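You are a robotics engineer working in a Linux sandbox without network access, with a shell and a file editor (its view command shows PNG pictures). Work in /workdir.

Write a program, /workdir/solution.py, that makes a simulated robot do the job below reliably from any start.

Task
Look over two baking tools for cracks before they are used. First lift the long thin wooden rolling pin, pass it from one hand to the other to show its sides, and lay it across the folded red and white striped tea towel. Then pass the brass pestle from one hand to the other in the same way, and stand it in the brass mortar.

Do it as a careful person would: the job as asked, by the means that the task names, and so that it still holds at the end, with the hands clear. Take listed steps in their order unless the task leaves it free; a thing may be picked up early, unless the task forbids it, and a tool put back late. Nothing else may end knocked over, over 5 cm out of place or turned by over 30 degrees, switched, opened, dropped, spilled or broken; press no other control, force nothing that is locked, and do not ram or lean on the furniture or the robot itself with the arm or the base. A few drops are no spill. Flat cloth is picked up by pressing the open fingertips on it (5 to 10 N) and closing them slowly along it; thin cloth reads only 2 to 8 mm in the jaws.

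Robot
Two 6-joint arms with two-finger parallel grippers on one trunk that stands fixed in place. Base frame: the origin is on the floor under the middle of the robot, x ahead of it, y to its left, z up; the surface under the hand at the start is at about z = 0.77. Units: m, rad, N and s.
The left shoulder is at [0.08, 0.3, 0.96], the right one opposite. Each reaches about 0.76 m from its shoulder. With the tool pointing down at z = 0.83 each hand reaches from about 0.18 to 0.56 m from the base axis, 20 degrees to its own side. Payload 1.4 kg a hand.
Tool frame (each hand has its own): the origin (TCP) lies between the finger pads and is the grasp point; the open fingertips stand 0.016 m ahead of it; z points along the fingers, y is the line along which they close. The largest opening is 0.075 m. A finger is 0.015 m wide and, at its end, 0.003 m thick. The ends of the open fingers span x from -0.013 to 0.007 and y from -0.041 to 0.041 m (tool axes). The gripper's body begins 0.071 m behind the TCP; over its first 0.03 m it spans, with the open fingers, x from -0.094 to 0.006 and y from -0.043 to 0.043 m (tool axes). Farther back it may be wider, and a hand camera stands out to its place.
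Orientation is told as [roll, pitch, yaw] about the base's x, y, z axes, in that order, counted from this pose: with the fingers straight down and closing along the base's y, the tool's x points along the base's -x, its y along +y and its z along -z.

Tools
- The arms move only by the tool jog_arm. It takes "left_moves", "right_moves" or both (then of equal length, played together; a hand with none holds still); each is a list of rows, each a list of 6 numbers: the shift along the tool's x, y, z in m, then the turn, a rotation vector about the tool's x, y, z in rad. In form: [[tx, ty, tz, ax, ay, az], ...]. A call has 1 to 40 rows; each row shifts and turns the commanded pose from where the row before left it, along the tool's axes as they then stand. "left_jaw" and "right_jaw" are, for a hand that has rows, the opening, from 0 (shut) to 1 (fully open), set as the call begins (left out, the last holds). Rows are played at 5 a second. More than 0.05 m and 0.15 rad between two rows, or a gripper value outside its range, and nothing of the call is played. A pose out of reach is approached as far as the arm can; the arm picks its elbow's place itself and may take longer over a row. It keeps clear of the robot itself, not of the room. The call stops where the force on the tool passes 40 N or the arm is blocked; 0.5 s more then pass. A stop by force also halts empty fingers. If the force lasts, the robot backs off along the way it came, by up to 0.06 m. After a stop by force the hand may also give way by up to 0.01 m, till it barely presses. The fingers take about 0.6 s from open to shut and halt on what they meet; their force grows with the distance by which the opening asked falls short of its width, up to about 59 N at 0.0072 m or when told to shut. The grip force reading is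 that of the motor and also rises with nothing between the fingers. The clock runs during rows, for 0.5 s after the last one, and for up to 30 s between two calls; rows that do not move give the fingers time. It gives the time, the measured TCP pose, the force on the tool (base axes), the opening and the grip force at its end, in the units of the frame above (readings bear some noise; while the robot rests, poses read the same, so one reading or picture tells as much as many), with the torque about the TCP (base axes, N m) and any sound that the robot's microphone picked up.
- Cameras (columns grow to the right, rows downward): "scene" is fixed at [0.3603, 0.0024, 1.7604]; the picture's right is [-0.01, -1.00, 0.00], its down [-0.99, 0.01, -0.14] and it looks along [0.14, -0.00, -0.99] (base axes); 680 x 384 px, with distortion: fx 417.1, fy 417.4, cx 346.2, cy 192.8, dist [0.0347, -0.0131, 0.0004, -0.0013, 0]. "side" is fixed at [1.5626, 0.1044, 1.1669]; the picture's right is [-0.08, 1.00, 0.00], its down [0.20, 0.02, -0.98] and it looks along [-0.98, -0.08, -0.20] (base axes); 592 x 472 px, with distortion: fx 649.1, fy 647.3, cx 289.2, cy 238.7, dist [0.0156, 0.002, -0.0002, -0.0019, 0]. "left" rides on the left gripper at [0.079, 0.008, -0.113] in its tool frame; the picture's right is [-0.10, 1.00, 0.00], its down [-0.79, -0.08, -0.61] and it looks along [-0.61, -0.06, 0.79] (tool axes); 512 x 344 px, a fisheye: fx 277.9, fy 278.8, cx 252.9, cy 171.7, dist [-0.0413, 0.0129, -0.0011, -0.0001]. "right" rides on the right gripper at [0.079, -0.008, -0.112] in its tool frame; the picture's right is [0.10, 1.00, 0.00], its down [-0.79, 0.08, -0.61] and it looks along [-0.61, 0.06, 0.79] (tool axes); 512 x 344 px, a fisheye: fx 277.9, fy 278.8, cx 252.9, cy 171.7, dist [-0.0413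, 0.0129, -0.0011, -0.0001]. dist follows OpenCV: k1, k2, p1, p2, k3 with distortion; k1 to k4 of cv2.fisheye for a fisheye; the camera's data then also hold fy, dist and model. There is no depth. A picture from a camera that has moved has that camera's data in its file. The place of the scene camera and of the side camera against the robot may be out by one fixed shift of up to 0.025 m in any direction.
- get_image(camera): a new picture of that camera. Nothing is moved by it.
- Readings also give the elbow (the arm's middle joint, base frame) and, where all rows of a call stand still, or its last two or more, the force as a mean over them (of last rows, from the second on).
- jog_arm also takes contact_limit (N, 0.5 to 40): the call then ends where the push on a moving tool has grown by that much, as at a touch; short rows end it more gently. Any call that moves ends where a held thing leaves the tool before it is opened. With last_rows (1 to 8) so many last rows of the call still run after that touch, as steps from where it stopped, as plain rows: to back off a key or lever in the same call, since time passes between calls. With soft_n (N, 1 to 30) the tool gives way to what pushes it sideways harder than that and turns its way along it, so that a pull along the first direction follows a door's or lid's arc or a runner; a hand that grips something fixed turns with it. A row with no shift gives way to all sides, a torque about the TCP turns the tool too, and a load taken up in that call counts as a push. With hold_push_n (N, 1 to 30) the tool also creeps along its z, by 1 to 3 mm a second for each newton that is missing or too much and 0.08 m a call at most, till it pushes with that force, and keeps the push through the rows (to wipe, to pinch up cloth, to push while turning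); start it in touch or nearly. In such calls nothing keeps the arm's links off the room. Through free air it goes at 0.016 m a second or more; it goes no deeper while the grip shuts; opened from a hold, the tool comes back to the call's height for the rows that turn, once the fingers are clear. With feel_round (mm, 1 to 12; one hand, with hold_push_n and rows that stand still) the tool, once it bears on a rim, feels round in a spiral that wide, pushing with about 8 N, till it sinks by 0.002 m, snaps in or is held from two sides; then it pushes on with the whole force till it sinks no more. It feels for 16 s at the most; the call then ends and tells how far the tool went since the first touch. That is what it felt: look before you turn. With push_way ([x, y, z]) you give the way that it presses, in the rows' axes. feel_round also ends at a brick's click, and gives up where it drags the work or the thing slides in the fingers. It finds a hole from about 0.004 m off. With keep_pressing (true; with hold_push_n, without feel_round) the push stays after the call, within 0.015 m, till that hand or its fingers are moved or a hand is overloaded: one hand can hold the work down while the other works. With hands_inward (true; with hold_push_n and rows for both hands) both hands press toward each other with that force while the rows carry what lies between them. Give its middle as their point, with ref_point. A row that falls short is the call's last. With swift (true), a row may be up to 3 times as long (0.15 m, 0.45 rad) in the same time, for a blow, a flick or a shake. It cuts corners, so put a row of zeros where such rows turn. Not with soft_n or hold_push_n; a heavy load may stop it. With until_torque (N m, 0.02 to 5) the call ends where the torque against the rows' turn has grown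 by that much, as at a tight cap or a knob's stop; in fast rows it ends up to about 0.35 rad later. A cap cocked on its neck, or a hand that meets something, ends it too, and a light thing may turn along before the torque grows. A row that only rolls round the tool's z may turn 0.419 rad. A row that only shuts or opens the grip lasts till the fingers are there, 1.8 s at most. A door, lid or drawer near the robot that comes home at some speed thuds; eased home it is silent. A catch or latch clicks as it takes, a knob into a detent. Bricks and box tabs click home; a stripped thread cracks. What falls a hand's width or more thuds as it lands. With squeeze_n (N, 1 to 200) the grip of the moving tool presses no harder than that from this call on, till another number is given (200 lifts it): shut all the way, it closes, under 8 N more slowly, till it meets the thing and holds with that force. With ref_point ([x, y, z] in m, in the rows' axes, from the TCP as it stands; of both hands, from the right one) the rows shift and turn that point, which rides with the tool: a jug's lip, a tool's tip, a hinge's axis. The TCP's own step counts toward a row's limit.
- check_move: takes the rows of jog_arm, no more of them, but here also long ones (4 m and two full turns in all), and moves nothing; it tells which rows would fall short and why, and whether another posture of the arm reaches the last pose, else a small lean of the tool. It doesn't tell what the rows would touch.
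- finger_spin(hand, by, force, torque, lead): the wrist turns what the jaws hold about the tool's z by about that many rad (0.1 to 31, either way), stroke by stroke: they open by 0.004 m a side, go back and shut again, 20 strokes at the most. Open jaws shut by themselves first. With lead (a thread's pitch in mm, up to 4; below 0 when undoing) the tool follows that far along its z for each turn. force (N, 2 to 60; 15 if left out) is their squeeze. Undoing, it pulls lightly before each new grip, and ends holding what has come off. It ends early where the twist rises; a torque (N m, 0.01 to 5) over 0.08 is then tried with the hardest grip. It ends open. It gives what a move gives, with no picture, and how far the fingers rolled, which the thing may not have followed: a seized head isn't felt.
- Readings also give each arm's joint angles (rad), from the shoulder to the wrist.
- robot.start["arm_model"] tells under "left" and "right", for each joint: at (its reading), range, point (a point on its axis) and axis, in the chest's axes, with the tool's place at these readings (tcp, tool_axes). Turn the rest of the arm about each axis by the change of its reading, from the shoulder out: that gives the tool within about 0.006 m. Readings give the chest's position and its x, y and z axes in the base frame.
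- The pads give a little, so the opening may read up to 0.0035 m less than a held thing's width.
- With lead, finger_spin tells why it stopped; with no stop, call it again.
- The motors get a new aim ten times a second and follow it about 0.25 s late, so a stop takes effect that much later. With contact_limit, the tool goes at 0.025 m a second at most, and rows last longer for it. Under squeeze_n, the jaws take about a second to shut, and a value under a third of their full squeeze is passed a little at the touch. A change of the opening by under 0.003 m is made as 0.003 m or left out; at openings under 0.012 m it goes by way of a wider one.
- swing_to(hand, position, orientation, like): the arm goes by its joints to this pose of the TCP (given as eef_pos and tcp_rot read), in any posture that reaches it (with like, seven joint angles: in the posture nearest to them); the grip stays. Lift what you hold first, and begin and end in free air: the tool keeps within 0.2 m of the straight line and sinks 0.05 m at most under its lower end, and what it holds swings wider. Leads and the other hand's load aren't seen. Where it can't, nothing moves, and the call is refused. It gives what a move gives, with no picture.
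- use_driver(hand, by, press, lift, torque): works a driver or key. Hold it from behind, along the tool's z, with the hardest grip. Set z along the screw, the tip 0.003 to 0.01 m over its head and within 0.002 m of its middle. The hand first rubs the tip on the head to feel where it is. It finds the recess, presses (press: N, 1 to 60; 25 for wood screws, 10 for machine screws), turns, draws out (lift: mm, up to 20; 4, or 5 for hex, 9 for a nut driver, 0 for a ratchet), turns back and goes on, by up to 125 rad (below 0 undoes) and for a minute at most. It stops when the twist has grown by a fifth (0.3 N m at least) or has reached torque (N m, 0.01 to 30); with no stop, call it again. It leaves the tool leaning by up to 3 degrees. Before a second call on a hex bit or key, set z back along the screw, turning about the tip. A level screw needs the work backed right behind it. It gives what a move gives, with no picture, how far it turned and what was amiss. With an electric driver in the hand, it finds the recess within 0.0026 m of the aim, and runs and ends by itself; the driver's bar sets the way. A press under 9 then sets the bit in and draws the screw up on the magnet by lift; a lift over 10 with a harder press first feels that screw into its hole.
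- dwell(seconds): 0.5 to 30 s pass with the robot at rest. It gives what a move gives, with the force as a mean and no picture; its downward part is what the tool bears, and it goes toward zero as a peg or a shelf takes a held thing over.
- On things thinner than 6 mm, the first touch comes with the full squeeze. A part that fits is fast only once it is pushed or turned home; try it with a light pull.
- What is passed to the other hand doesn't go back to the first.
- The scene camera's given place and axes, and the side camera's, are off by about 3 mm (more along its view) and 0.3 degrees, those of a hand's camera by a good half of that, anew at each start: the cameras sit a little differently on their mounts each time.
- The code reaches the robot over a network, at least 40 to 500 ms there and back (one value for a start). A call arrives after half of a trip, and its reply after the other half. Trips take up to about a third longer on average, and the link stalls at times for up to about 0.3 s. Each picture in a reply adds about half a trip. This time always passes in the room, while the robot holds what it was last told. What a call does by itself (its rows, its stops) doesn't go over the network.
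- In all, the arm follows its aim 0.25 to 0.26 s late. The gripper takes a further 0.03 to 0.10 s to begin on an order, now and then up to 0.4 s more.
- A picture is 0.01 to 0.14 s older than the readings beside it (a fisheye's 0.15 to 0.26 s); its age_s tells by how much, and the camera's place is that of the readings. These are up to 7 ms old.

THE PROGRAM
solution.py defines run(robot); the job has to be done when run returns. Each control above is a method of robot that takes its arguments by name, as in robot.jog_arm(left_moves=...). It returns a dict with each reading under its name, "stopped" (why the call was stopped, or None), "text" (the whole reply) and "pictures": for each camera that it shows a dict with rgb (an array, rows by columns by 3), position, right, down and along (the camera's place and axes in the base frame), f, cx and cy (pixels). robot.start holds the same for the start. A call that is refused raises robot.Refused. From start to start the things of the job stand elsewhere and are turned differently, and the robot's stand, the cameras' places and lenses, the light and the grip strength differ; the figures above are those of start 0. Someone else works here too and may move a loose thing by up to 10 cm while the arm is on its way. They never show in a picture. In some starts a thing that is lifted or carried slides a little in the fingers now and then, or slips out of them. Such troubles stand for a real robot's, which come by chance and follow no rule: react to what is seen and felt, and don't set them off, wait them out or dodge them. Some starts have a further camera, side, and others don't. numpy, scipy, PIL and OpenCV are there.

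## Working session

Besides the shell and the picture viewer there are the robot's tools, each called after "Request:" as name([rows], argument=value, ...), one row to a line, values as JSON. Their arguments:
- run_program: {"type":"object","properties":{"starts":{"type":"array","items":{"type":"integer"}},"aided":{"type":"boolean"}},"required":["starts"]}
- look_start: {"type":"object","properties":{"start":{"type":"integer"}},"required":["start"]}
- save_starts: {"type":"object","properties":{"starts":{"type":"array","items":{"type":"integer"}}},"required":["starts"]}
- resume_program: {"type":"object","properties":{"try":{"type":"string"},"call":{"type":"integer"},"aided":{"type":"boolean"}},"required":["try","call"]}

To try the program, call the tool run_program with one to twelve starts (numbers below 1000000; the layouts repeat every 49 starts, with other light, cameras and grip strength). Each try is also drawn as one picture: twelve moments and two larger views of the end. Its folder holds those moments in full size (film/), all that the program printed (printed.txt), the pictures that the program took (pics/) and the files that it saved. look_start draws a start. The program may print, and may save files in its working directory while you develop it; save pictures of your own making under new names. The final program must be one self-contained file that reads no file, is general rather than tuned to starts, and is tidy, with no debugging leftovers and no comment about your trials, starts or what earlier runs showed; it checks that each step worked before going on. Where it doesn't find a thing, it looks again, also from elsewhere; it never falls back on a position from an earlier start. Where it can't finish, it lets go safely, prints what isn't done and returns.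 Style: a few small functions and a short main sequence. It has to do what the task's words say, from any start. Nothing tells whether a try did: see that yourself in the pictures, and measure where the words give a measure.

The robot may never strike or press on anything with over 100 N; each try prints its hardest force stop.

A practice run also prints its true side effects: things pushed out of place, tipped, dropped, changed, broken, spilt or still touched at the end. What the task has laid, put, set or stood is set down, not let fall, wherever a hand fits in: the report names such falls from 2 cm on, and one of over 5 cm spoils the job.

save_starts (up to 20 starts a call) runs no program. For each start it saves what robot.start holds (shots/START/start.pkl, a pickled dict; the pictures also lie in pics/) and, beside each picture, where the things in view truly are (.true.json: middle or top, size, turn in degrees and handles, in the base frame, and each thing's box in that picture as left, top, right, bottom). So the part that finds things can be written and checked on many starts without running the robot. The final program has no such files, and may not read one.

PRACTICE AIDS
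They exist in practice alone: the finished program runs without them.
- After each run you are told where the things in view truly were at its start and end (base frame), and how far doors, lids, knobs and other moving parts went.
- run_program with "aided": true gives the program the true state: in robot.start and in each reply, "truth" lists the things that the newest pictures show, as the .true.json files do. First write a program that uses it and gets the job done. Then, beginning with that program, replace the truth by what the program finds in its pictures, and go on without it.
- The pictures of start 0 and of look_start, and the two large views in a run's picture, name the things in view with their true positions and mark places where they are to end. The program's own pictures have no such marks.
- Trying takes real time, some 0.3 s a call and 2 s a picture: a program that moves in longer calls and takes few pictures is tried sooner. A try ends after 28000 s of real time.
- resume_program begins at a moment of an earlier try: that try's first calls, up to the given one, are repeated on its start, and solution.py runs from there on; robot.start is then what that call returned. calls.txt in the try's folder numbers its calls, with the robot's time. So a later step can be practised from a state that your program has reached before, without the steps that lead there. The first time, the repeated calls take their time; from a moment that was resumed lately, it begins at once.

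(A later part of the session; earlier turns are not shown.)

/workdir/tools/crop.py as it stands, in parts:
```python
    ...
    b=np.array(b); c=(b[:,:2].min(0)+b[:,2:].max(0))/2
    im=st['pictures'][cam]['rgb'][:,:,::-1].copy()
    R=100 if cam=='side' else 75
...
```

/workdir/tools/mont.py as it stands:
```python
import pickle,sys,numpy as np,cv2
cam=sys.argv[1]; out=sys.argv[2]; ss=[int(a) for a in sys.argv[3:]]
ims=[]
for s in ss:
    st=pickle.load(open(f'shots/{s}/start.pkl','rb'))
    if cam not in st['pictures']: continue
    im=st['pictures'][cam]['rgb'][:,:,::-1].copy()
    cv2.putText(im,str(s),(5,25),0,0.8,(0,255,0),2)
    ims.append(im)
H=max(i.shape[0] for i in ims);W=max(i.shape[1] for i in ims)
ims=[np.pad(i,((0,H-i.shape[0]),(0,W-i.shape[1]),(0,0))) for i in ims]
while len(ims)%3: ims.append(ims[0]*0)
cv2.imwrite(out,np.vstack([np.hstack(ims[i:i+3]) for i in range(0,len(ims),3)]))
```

View /workdir/view/c0.png

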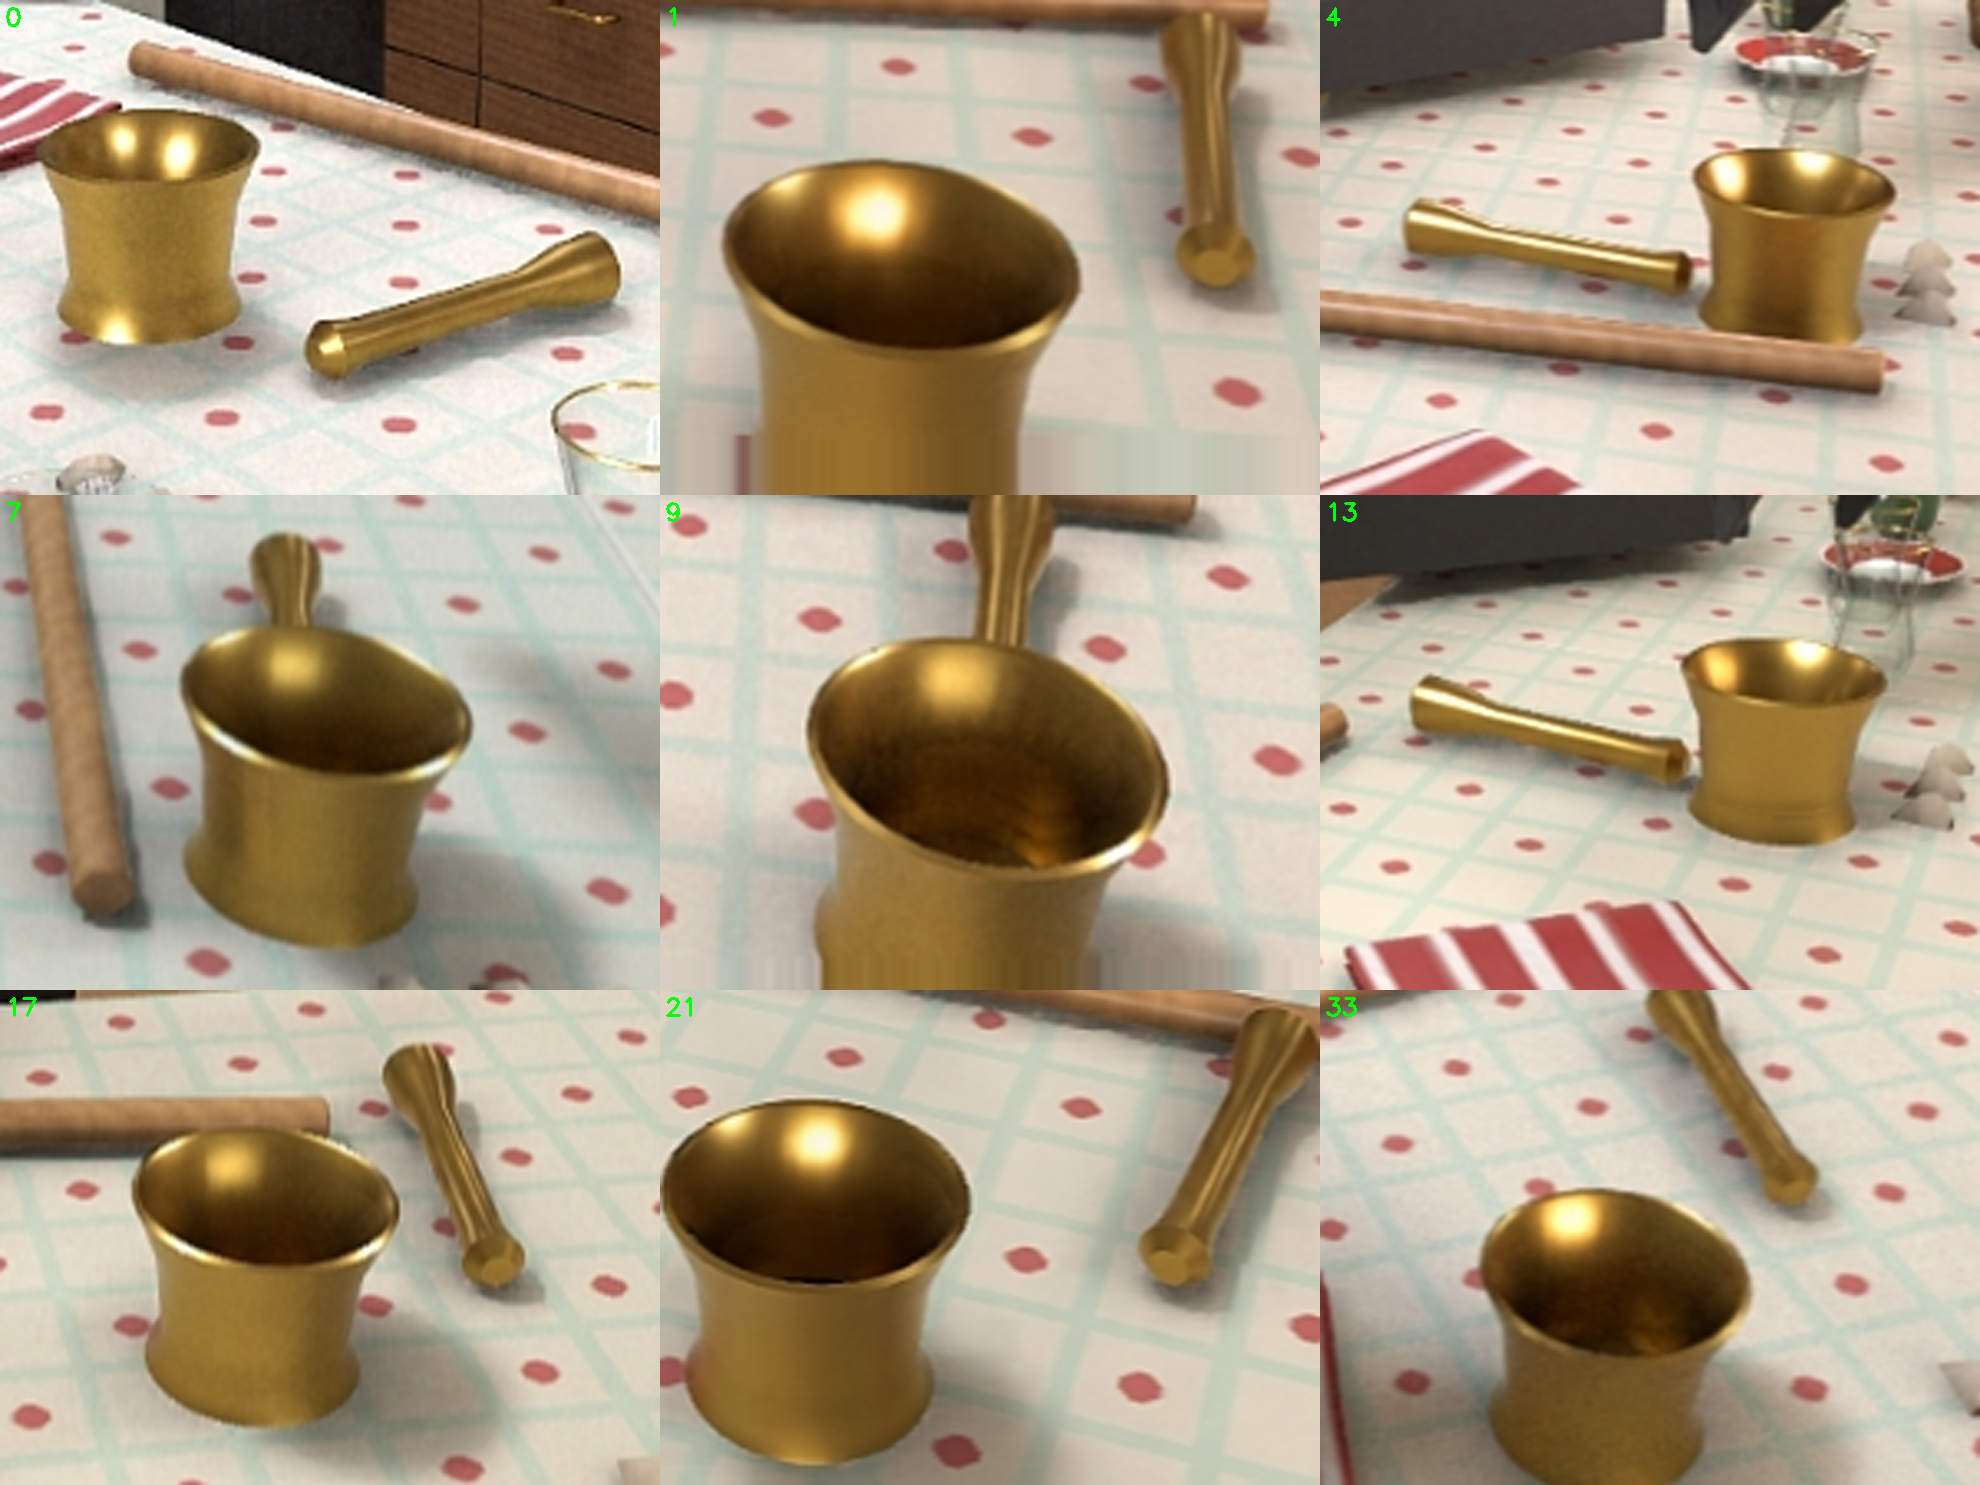

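View /workdir/view/c1.png

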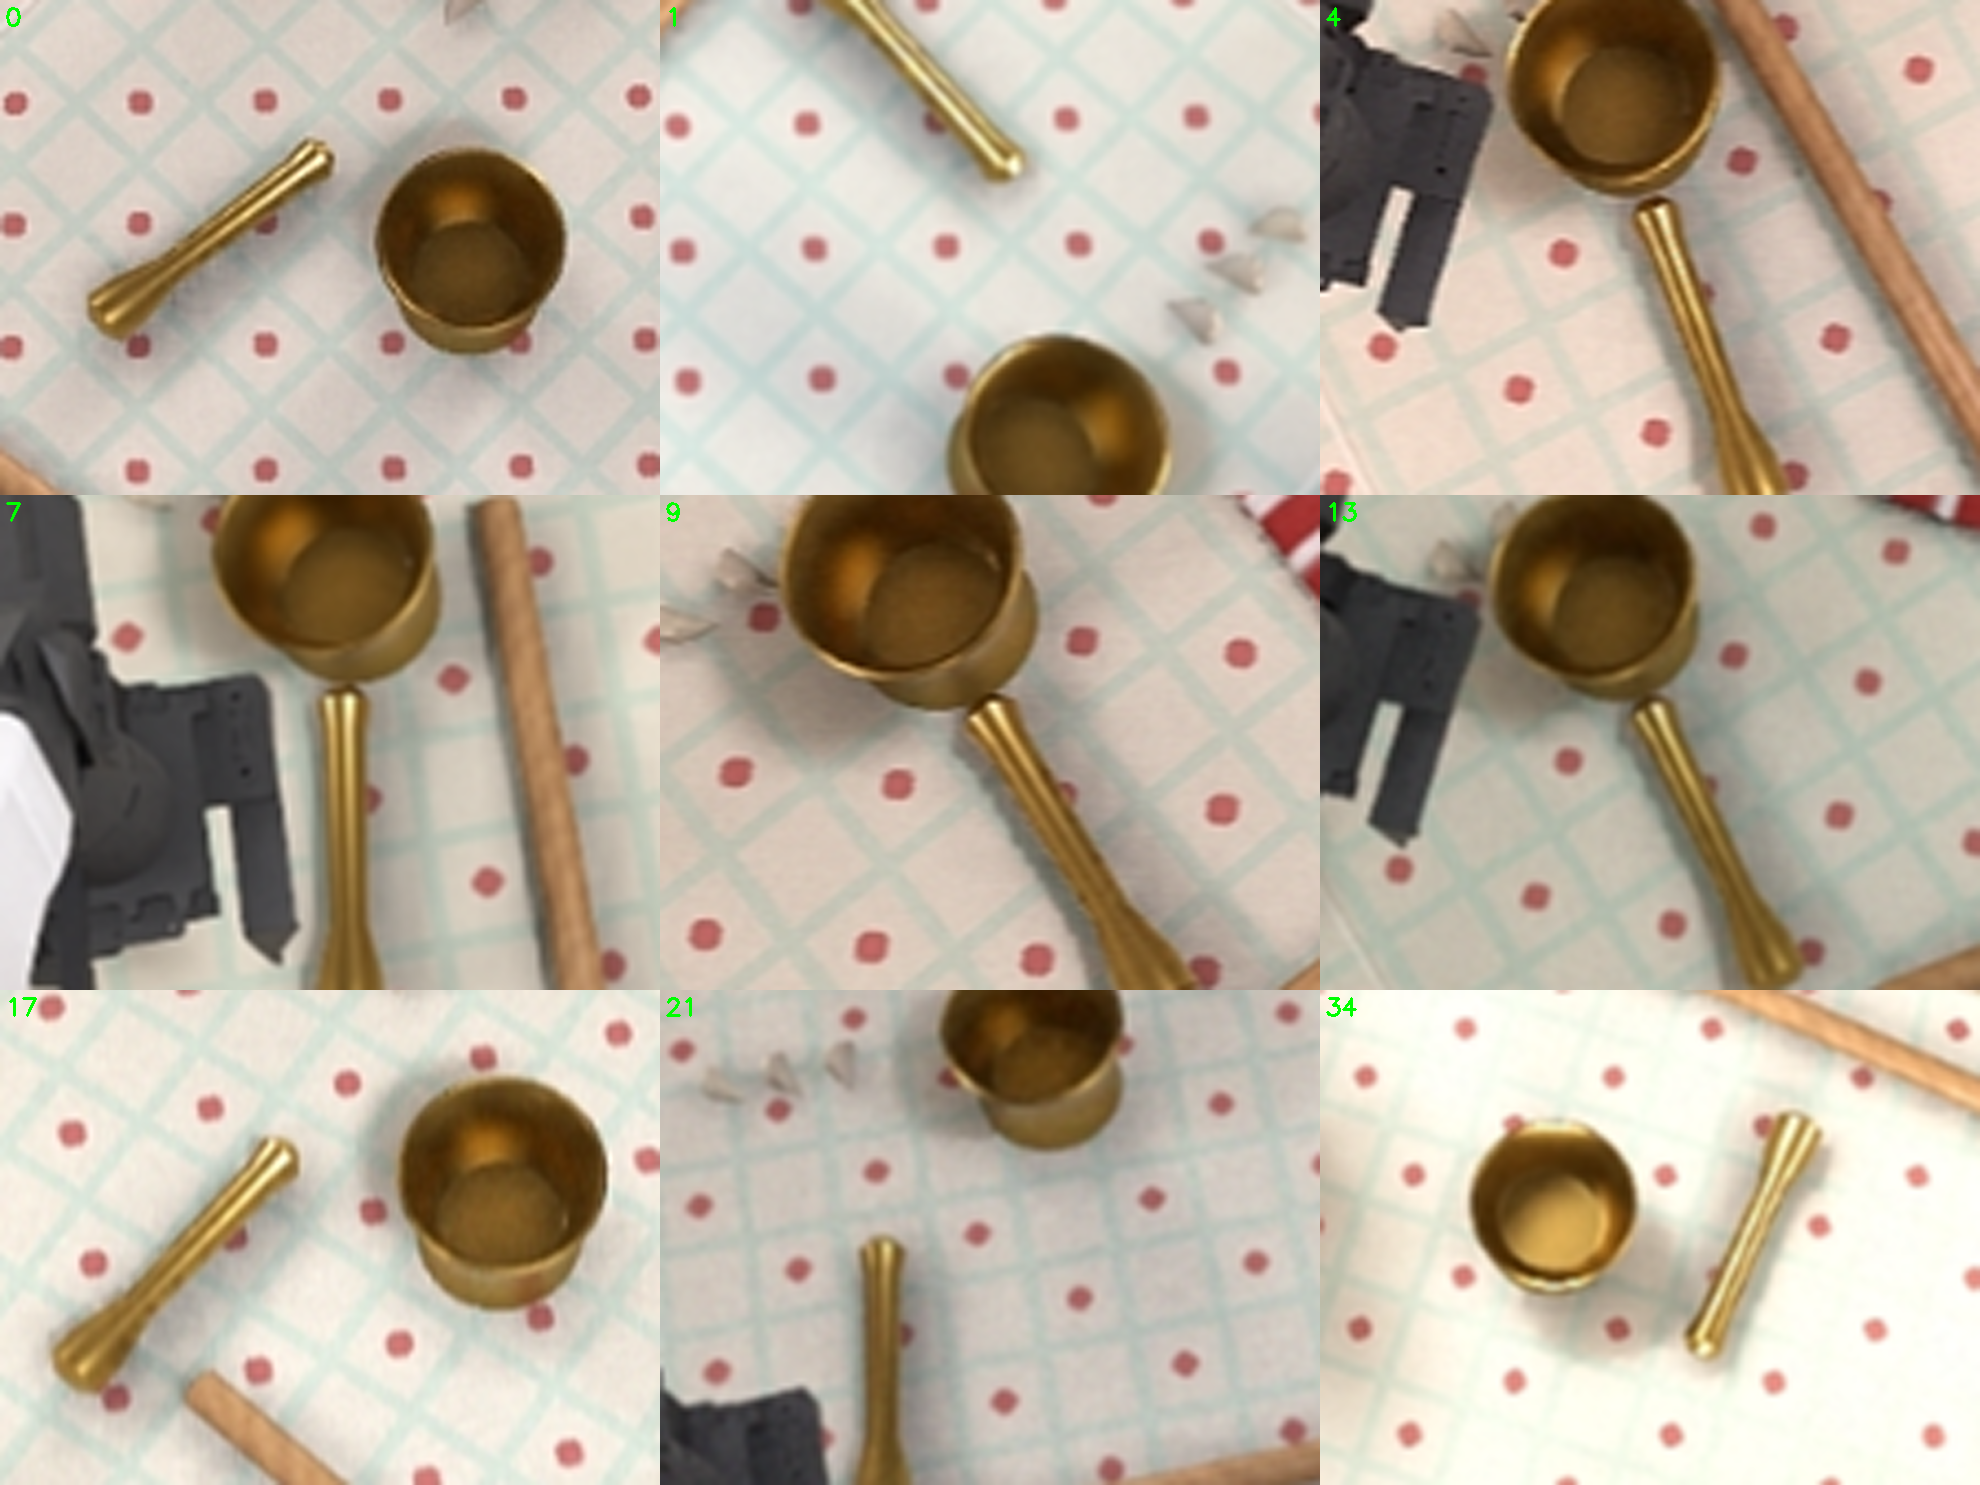

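```bash
cd /workdir; python3 tools/mont.py side view/m1.png 1 4 7 9 13 17 21 33 35; python3 - <<'E'
import json,glob,collections
names=collections.defaultdict(list)
for s in range(49):
    seen={}
    for c in ['scene','side','left','right']:
        for x in json.load(open(f'shots/{s}/pics/000_{c}.true.json'))['things']:
            seen[x['name']]=x
    for n,x in seen.items(): names[n].append(x)
for n,l in names.items(): print(n,len(l),l[0].get('size'),l[0].get('foot_top_z'))
E
```

```text
thin rolling pin 49 [0.42, 0.022, 0.022] [0.77, 0.792]
folded tea towel 49 [0.158, 0.164, 0.017] [0.77, 0.787]
brass pestle 49 [0.032, 0.032, 0.162] [0.764, 0.804]
brass mortar 49 [0.1, 0.095, 0.077] [0.77, 0.847]
side stand 41 [0.5, 0.4, 0.72] [0.0, 0.72]
paste bowl 40 [0.124, 0.118, 0.051] [0.77, 0.821]
sponge 44 None None
red pepper 41 [0.062, 0.034, 0.03] [0.774, 0.804]
enamel tray 36 [0.2, 0.19, 0.02] [0.77, 0.79]
bean pot 39 [0.06, 0.058, 0.06] [0.77, 0.83]
tea spoon 37 [0.104, 0.016, 0.004] [0.769, 0.774]
small steel bowl 28 [0.1, 0.095, 0.041] [0.77, 0.811]
tea glass 10 [0.058, 0.058, 0.087] [0.77, 0.857]
garlic clove 15 [0.029, 0.016, 0.015] [0.77, 0.785]
juice jug 5 [0.114, 0.066, 0.09] [0.77, 0.86]
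pomegranate half 4 [0.076, 0.076, 0.044] [0.77, 0.814]
tea saucer 8 [0.1, 0.1, 0.017] [0.77, 0.787]
ground coffee pot 4 [0.06, 0.058, 0.05] [0.77, 0.82]
```

View /workdir/view/m1.png

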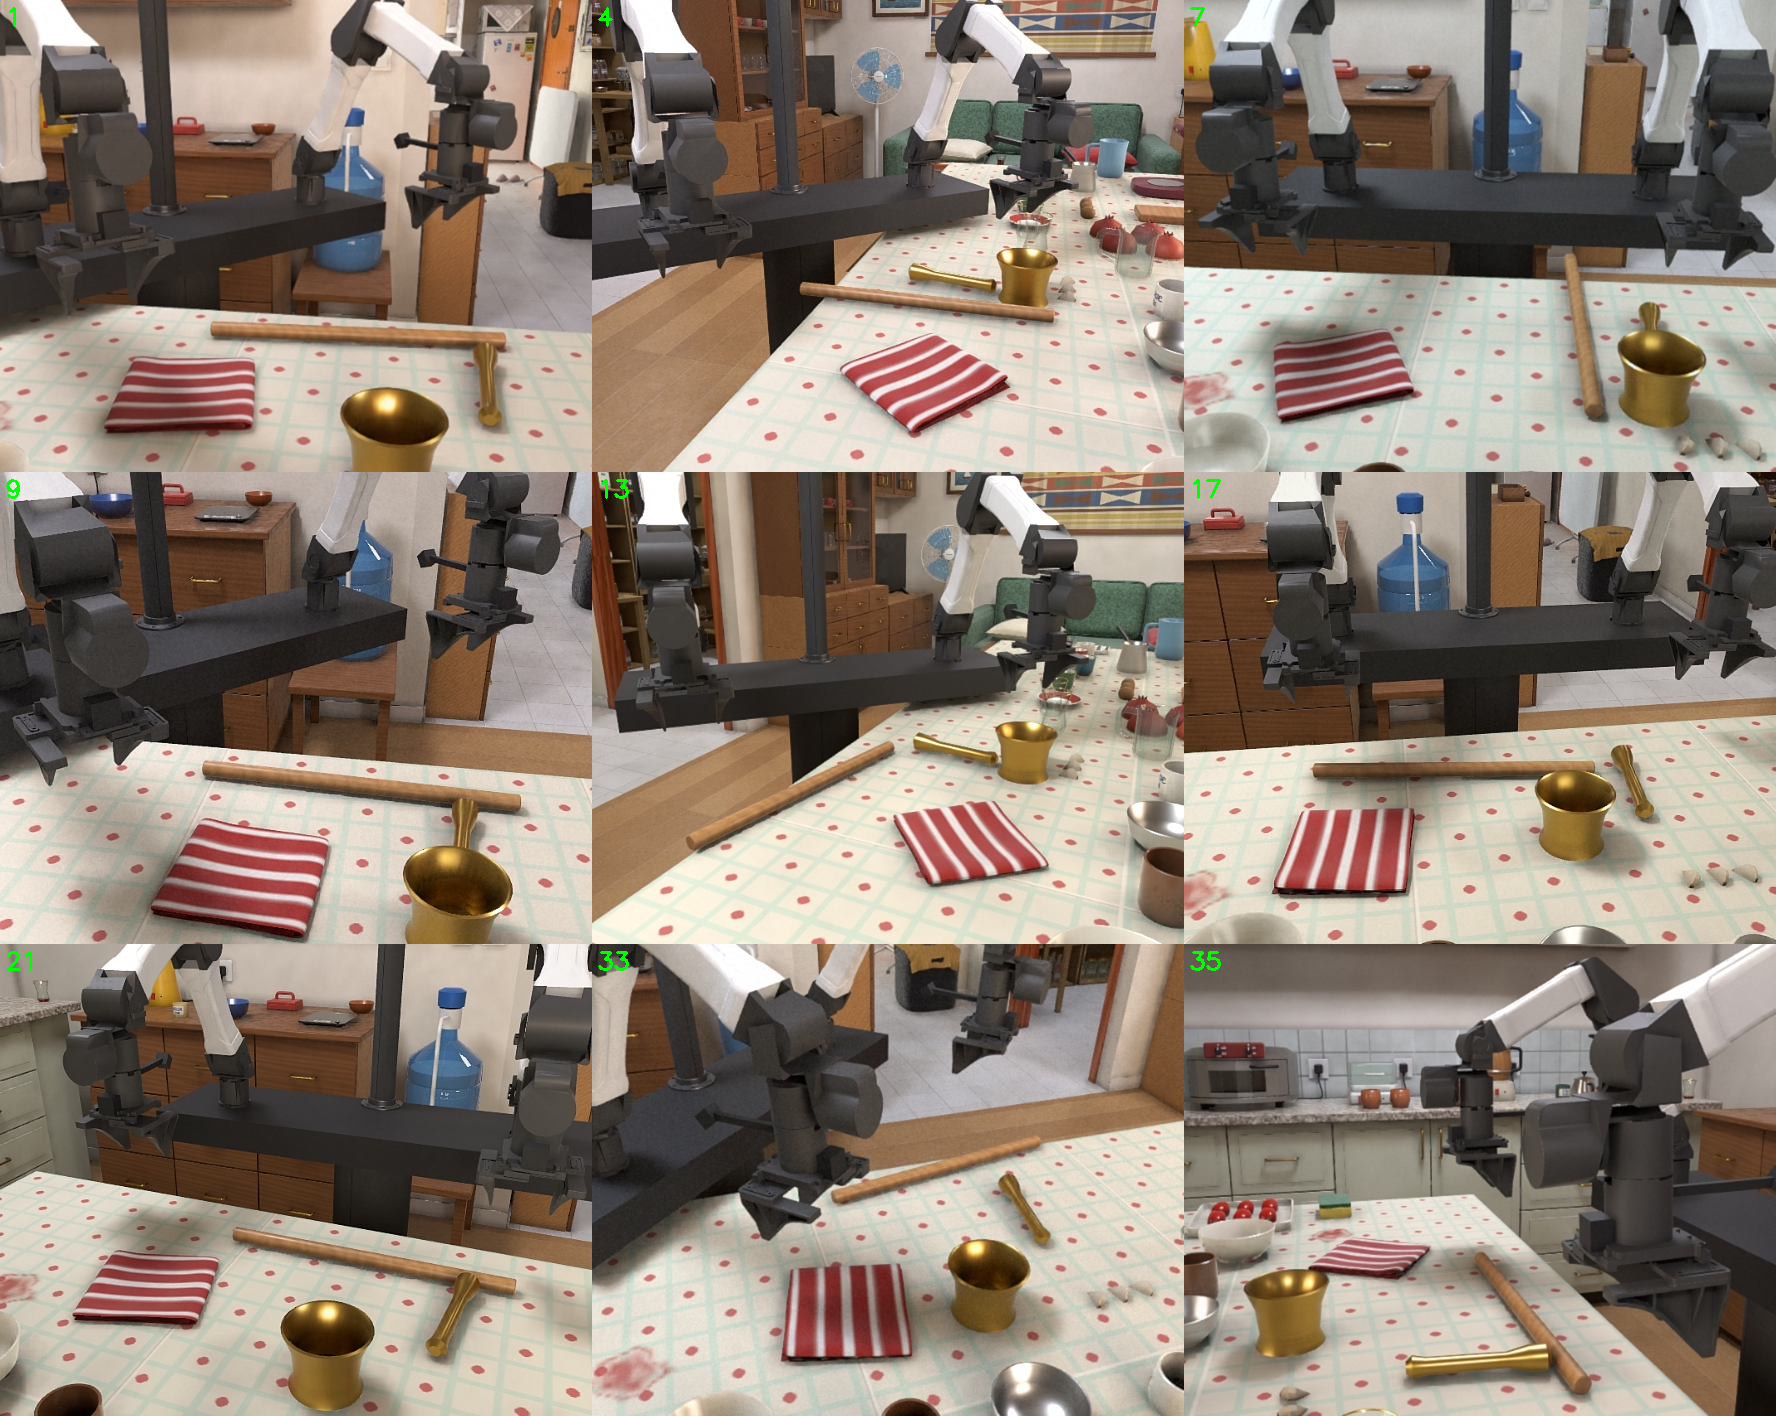

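```bash
cd /workdir; cat > tools/lib.py <<'E'
import numpy as np, cv2, pickle, json
from scipy.spatial.transform import Rotation as Rot
DOWN=np.diag([-1.,1,-1])
def load(s): return pickle.load(open(f'/workdir/shots/{s}/start.pkl','rb'))
def truth(s,cams=('side','left','right','scene')):
    d={}
    for c in cams:
        for x in json.load(open(f'/workdir/shots/{s}/pics/000_{c}.true.json'))['things']: d[x['name']]=x
    return d
def tool(r,h):
    return np.array(r[h+'_eef_pos']), Rot.from_euler('xyz',r[h+'_tcp_rot']).as_matrix()@DOWN
def camR(p): return np.array([p['right'],p['down'],p['along']]).T
def project(p,P):
    c=(np.asarray(P)-p['position'])@camR(p)
    x,y,z=c[...,0],c[...,1],c[...,2]; d=p['dist']
    if p['model']=='fisheye':
        r=np.hypot(x,y)+1e-12; t=np.arctan2(r,z); t2=t*t
        s=t*(1+t2*(d[0]+t2*(d[1]+t2*(d[2]+t2*d[3]))))/r
        u,v=x*s,y*s
    else:
        x,y=x/z,y/z; r2=x*x+y*y; k=1+r2*(d[0]+r2*(d[1]+r2*d[4]))
        u=x*k+2*d[2]*x*y+d[3]*(r2+2*x*x); v=y*k+d[2]*(r2+2*y*y)+2*d[3]*x*y
    return np.stack([u*p['f']+p['cx'],v*p['fy']+p['cy']],-1)
class Arm:
    def __init__(s,start,h):
        m=start['arm_model'][h]; k=[0,1,3,4,5,6]
        s.at=np.array(m['at'])[k]; s.lo,s.hi=np.array(m['range'])[k].T
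        s.pt=np.array(m['point'])[k]+start['chest position']; s.ax=np.array(m['axis'])[k]; s.ax/=np.linalg.norm(s.ax,axis=1)[:,None]
        s.tcp=np.array(m['tcp'])+start['chest position']; s.R0=Rot.from_matrix(np.array(m['tool_axes']).T).as_matrix()
    def fk(s,q):
        R=np.eye(3); t=np.zeros(3); pts=[];axs=[]
        for i in range(6):
            pts.append(R@s.pt[i]+t); axs.append(R@s.ax[i])
            Ri=cv2.Rodrigues(s.ax[i]*(q[i]-s.at[i]))[0]
            t=t+R@(s.pt[i]-Ri@s.pt[i]); R=R@Ri
        return R@s.tcp+t,R@s.R0,np.array(pts),np.array(axs)
E
python3 - <<'E'
import sys; sys.path.insert(0,'tools')
from lib import *
np.set_printoptions(precision=4,suppress=True)
s=load(0)
for h in ['left','right']:
    a=Arm(s,h)
    for q in [a.at,[0,0,0,0,np.pi/2,0],[0,np.pi/2,0,0,np.pi/2,0]]:
        p,R,pts,axs=a.fk(np.array(q)); print(h,q,p);print(R);print(pts);print(axs)
    print(tool(s,h))
E
```

```text
left [ 0.0056  0.4672  1.6258  1.0406  1.5676 -0.003 ] [0.3991 0.2978 0.8848]
[[-0.9999  0.0085  0.0079]
 [ 0.0085  1.     -0.0031]
 [-0.0079 -0.003  -1.    ]]
[[0.06   0.3001 0.9191]
 [0.08   0.3    0.96  ]
 [0.1989 0.2993 1.1957]
 [0.4412 0.298  1.1255]
 [0.4813 0.2978 1.0518]
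 [0.4421 0.2979 1.0162]]
[[ 0.      0.     -1.    ]
 [ 0.0055  1.      0.    ]
 [ 0.0055  1.      0.    ]
 [ 0.0055  1.      0.    ]
 [ 1.     -0.0055  0.0079]
 [-0.0079  0.0031  1.    ]]
left [0, 0, 0, 0, 1.5707963267948966, 0] [0.064  0.3001 1.7094]
[[ 1.     -0.0001  0.0001]
 [ 0.0001  1.      0.0001]
 [-0.0001 -0.0001  1.    ]]
[[ 0.06    0.3001  0.9191]
 [ 0.08    0.3001  0.96  ]
 [ 0.08    0.3001  1.224 ]
 [ 0.02    0.3001  1.469 ]
 [-0.0195  0.3001  1.543 ]
 [ 0.02    0.3001  1.5783]]
[[ 0.      0.     -1.    ]
 [-0.0001  1.      0.    ]
 [-0.0001  1.      0.    ]
 [-0.0001  1.      0.    ]
 [-1.     -0.0001  0.0001]
 [-0.0001 -0.0001 -1.    ]]
left [0, 1.5707963267948966, 0, 0, 1.5707963267948966, 0] [0.8294 0.3001 0.976 ]
[[-0.0001 -0.0002  1.    ]
 [ 0.      1.      0.0002]
 [-1.      0.     -0.0001]]
[[0.06   0.3001 0.9191]
 [0.08   0.3001 0.96  ]
 [0.344  0.3001 0.96  ]
 [0.589  0.3001 1.02  ]
 [0.663  0.3002 1.0595]
 [0.6983 0.3002 1.02  ]]
[[ 0.      0.     -1.    ]
 [-0.0001  1.      0.    ]
 [-0.0001  1.      0.    ]
 [-0.0001  1.      0.    ]
 [ 0.0001  0.      1.    ]
 [-1.     -0.0002  0.0001]]
(array([0.3992, 0.2977, 0.8848]), array([[-0.9999,  0.008 ,  0.009 ],
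       [ 0.008 ,  1.    , -0.0031],
       [-0.009 , -0.003 , -1.    ]]))
right [ 0.0056  0.4679  1.6277  1.0434  1.5769 -0.0059] [ 0.3978 -0.2993  0.8844]
[[-0.9999 -0.0115  0.0028]
 [-0.0116  0.9999 -0.0062]
 [-0.0027 -0.0062 -1.    ]]
[[ 0.06   -0.2999  0.9191]
 [ 0.08   -0.2998  0.96  ]
 [ 0.1991 -0.2991  1.1956]
 [ 0.4412 -0.2978  1.1248]
 [ 0.4809 -0.2976  1.0509]
 [ 0.4415 -0.298   1.0155]]
[[ 0.      0.      1.    ]
 [-0.0056  1.      0.    ]
 [-0.0056  1.      0.    ]
 [-0.0056  1.      0.    ]
 [-1.     -0.0056 -0.0028]
 [ 0.0028 -0.0062 -1.    ]]
right [0, 0, 0, 0, 1.5707963267948966, 0] [ 0.064  -0.2999  1.7093]
[[ 1.      0.     -0.0001]
 [-0.      1.     -0.0001]
 [ 0.0001  0.0001  1.    ]]
[[ 0.06   -0.2999  0.9191]
 [ 0.08   -0.2999  0.96  ]
 [ 0.08   -0.2999  1.224 ]
 [ 0.02   -0.2999  1.469 ]
 [-0.0195 -0.3     1.543 ]
 [ 0.02   -0.2999  1.5783]]
[[ 0.      0.      1.    ]
 [-0.      1.      0.    ]
 [-0.      1.      0.    ]
 [-0.      1.     -0.    ]
 [ 1.      0.      0.0002]
 [-0.0001 -0.0001  1.    ]]
right [0, 1.5707963267948966, 0, 0, 1.5707963267948966, 0] [ 0.8293 -0.2999  0.976 ]
[[ 0.0001  0.0001  1.    ]
 [-0.      1.     -0.0001]
 [-1.     -0.      0.0001]]
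[[ 0.06   -0.2999  0.9191]
 [ 0.08   -0.2999  0.96  ]
 [ 0.344  -0.2999  0.96  ]
 [ 0.589  -0.2999  1.02  ]
 [ 0.663  -0.3     1.0595]
 [ 0.6983 -0.2999  1.02  ]]
[[ 0.      0.      1.    ]
 [-0.      1.      0.    ]
 [-0.      1.     -0.    ]
 [-0.      1.      0.    ]
 [ 0.0002  0.     -1.    ]
 [ 1.     -0.0001  0.0001]]
(array([ 0.398 , -0.2993,  0.8844]), array([[-0.9999, -0.012 ,  0.0031],
       [-0.012 ,  0.9999, -0.007 ],
       [-0.003 , -0.007 , -1.    ]]))
```

```bash
cd /workdir; cat > tools/ortho.py <<'E'
import sys; sys.path.insert(0,'tools')
from lib import *
def ortho(p,z=0.77,x=(0.1,1.0),y=(-0.6,0.5),res=0.002):
    X,Y=np.meshgrid(np.arange(x[1],x[0],-res),np.arange(y[1],y[0],-res),indexing='ij')
    P=np.stack([X,Y,X*0+z],-1); uv=project(p,P).astype(np.float32)
    return cv2.remap(p['rgb'],uv[...,0],uv[...,1],cv2.INTER_LINEAR)
if __name__=='__main__':
    ims=[]
    for s in map(int,sys.argv[2:]):
        st=load(s); im=ortho(st['pictures']['scene'],0.78)[:,:,::-1].copy()
        t=truth(s)
        for n in ['thin rolling pin','folded tea towel','brass pestle','brass mortar']:
            c=t[n]['centre']; cv2.drawMarker(im,(int((0.5-c[1])/0.002),int((1-c[0])/0.002)),(255,0,0),0,9,1)
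        cv2.putText(im,str(s),(5,25),0,0.8,(0,255,0),2); ims.append(im)
    while len(ims)%4: ims.append(ims[0]*0)
    cv2.imwrite(sys.argv[1],np.vstack([np.hstack(ims[i:i+4]) for i in range(0,len(ims),4)]))
E
python3 tools/ortho.py view/o0.png 12 13 14 17 19 21 26 31 34 35 44 48
```

```text
(no output)
```

View /workdir/view/o0.png

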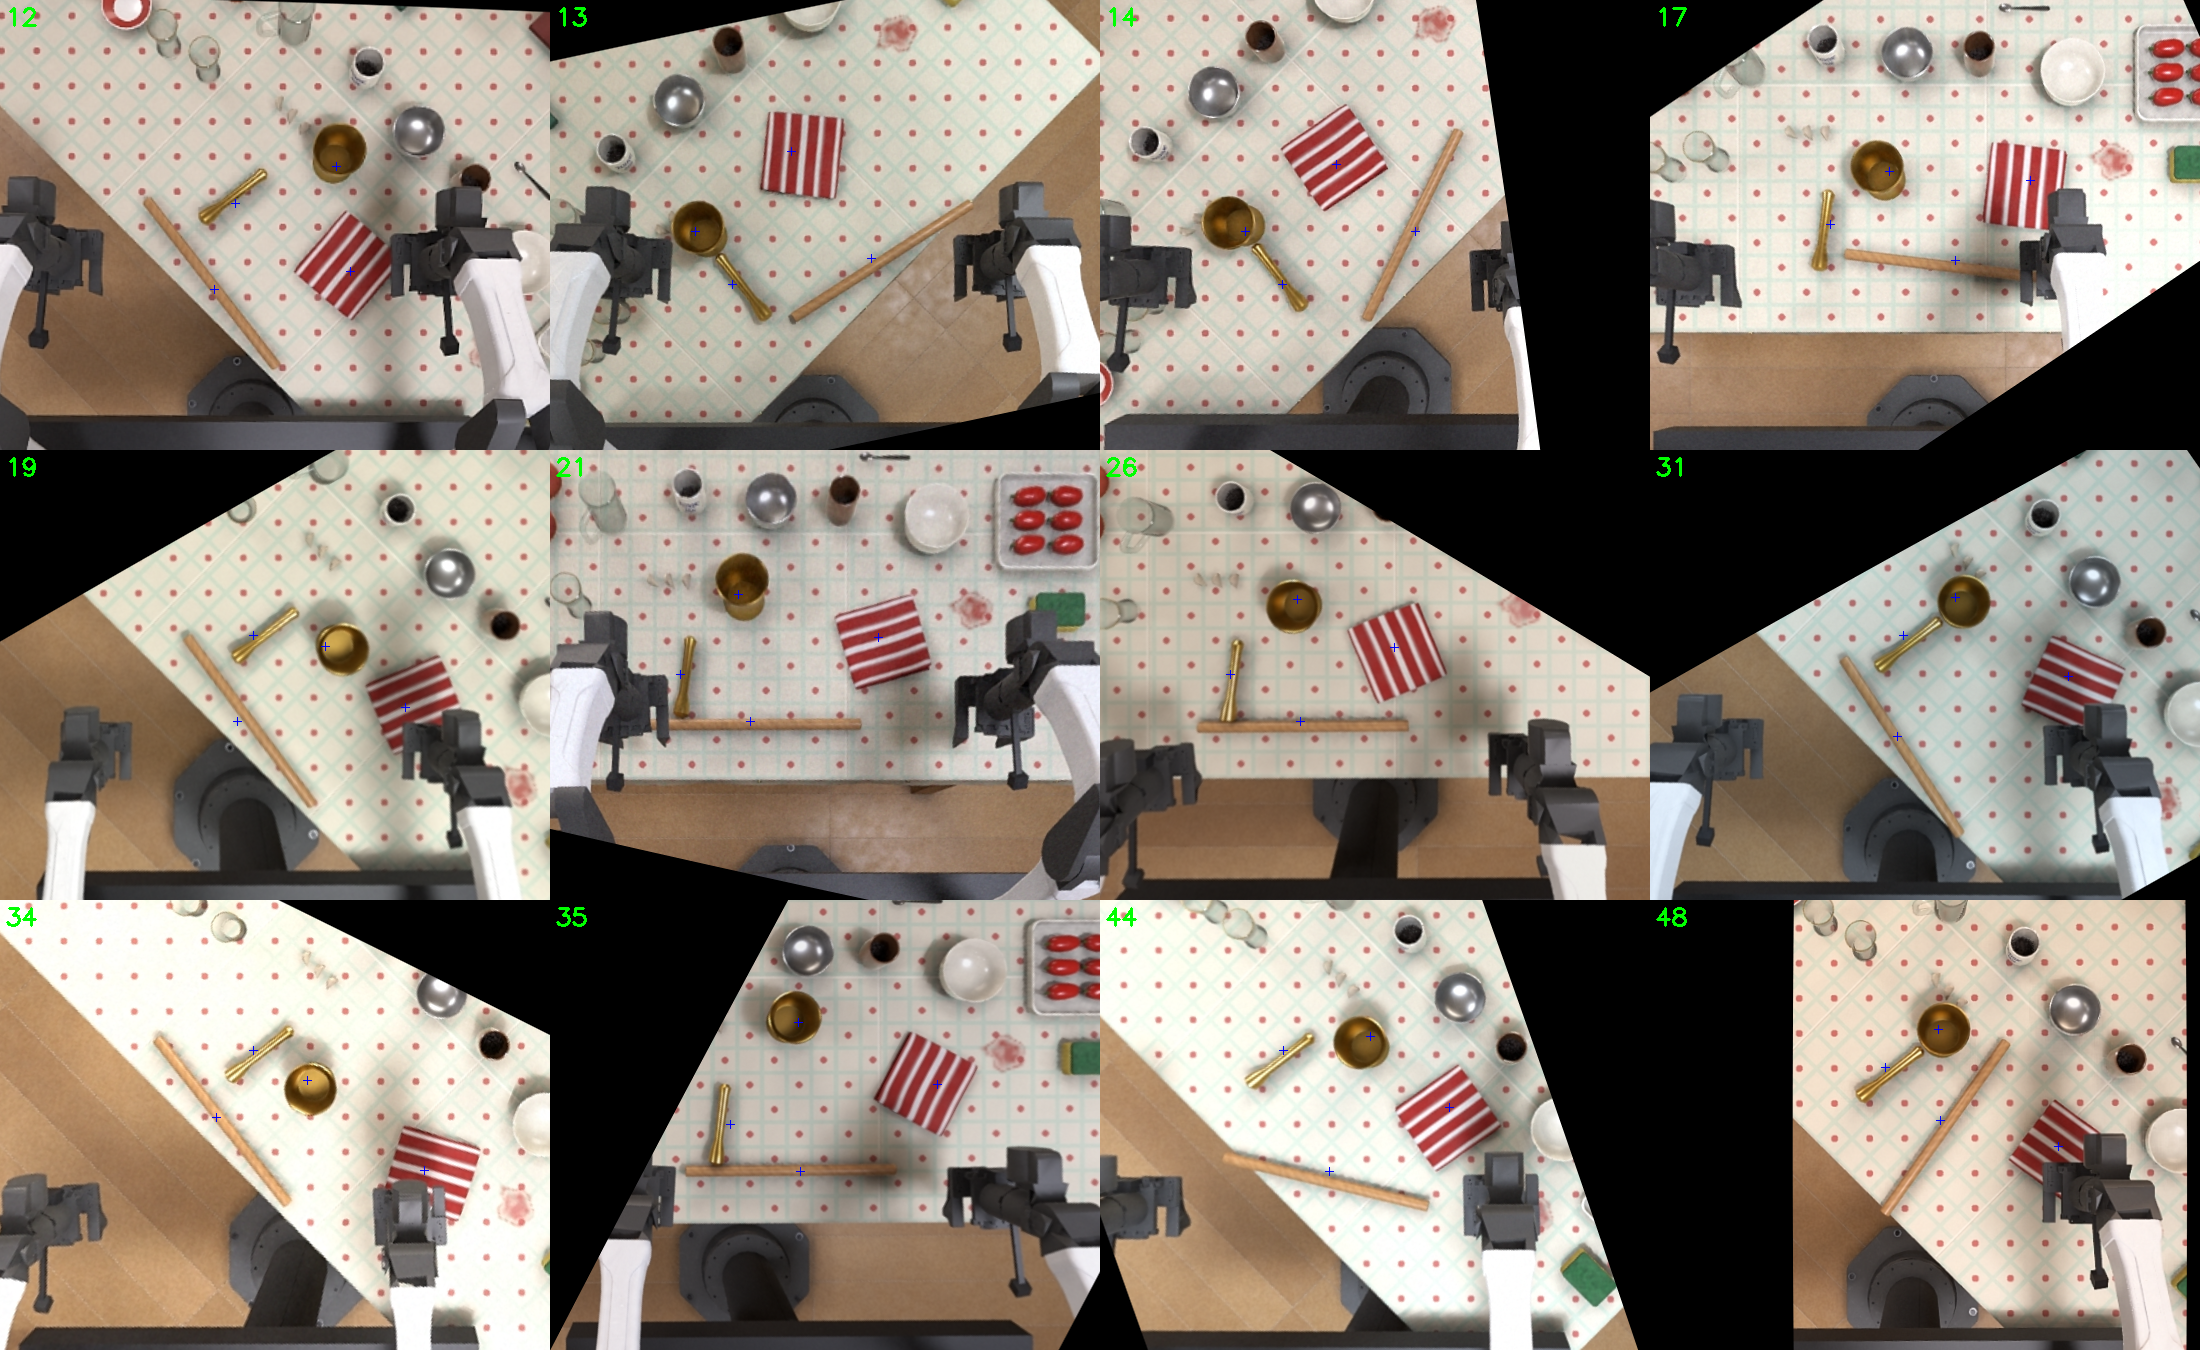

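```bash
cd /workdir; cat > tools/devlib.py <<'E'
import numpy as np, cv2, pickle, json, time, os
from scipy.spatial.transform import Rotation as Rot
np.set_printoptions(precision=4,suppress=True,linewidth=200)
DOWN=np.diag([-1.,1,-1])
def tool(r,h):
    return np.array(r[h+'_eef_pos']), Rot.from_euler('xyz',r[h+'_tcp_rot']).as_matrix()@DOWN
def ori(yaw,pitch,roll=0):
    "yaw about z, forward pitch, roll about tool z (degrees)"
    return Rot.from_euler('ZY',[yaw,-pitch],degrees=True).as_matrix()@DOWN@Rot.from_euler('z',roll,degrees=True).as_matrix()
class Dev:
    def __init__(s,robot):
        s.r=robot; s.last=robot.start; s.log=[('start',robot.start,None)]
        s.cmd={h:tool(robot.start,h) for h in('left','right')}
    def rows(s,h,p,R,n):
        p0,R0=s.cmd[h]; rv=Rot.from_matrix(R0.T@R).as_rotvec()/n; out=[]; Rc=R0
        for i in range(n):
            out.append([*map(float,Rc.T@(p-p0)/n),*map(float,rv)]); Rc=Rc@Rot.from_rotvec(rv).as_matrix()
        s.cmd[h]=(np.array(p,float),R); return out
    def go(s,tag='',step=0.03,ang=0.12,still=0,**kw):
        tg={h:kw.pop(h) for h in('left','right') if h in kw}
        n=1
        for h,(p,R) in tg.items():
            p0,R0=s.cmd[h]; n=max(n,int(np.ceil(np.linalg.norm(np.array(p)-p0)/step)),int(np.ceil(Rot.from_matrix(R0.T@R).magnitude()/ang)))
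        for h,(p,R) in tg.items(): kw[h+'_moves']=s.rows(h,np.array(p),R,n)+[[0.]*6]*still
        r=s.r.jog_arm(**kw); s.last=r
        for h in tg:
            p,R=tool(r,h)
            print(f"{tag} t={r['time']:.1f} {h} p={p} e={(p-s.cmd[h][0])*1000} er={np.degrees(Rot.from_matrix(R@s.cmd[h][1].T).as_rotvec()).round(1)} F={r[h+'_force']} T={r[h+'_ft_torque']} gap={r[h+'_finger_gap']} g={r[h+'_gripper_force']} stop={r['stopped']} pics={list(r.get('pictures',{}))}")
        s.log.append((tag,r,dict(s.cmd))); return r
    def pic(s,c,tag=''):
        r=s.r.get_image(camera=c); s.log.append(('pic '+tag,r,dict(s.last))); return r['pictures'][c]
    def save(s): pickle.dump(s.log,open('log.pkl','wb'))
E
cat > tools/e1.py <<'E'
def run(robot):
    print(os.getcwd(), os.path.exists('/workdir/tools'), dir(robot))
    d=Dev(robot)
    r=d.go('a',right=([0.42,-0.2,0.92],ori(0,0)))
    print(r['text'])
    r=robot.get_image(camera='right'); print(r.keys(), r['text'])
    for i,(p,o) in enumerate([([0.42,-0.2,0.92],ori(0,0)),([0.42,-0.1,0.85],ori(20,0)),([0.42,-0.1,0.85],ori(20,0,60)),([0.42,-0.1,0.85],ori(20,0,-60)),([0.5,-0.1,0.87],ori(20,20)),([0.55,-0.1,0.9],ori(20,45)),([0.68,-0.15,0.95],ori(20,55)),([0.3,-0.15,0.9],ori(20,-15)),([0.42,-0.2,0.92],ori(0,0))]):
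        d.go(str(i),right=(p,o)); d.pic('right')
    d.go('back',right=([0.35,-0.35,0.95],ori(0,0)))
    for i,(p,o) in enumerate([([0.5,0.1,0.92],ori(-20,0)),([0.48,0.1,0.85],ori(-20,0)),([0.48,0.1,0.85],ori(-20,0,60)),([0.48,0.1,0.85],ori(-20,0,-60)),([0.55,0.1,0.9],ori(-20,20)),([0.6,0.1,0.92],ori(-20,45)),([0.68,0.15,0.95],ori(-20,55))]):
        d.go(str(i),left=(p,o)); d.pic('left')
    d.pic('scene'); d.pic('side')
    d.save()
E
cat tools/devlib.py tools/e1.py > solution.py
```

```text
(no output)
```

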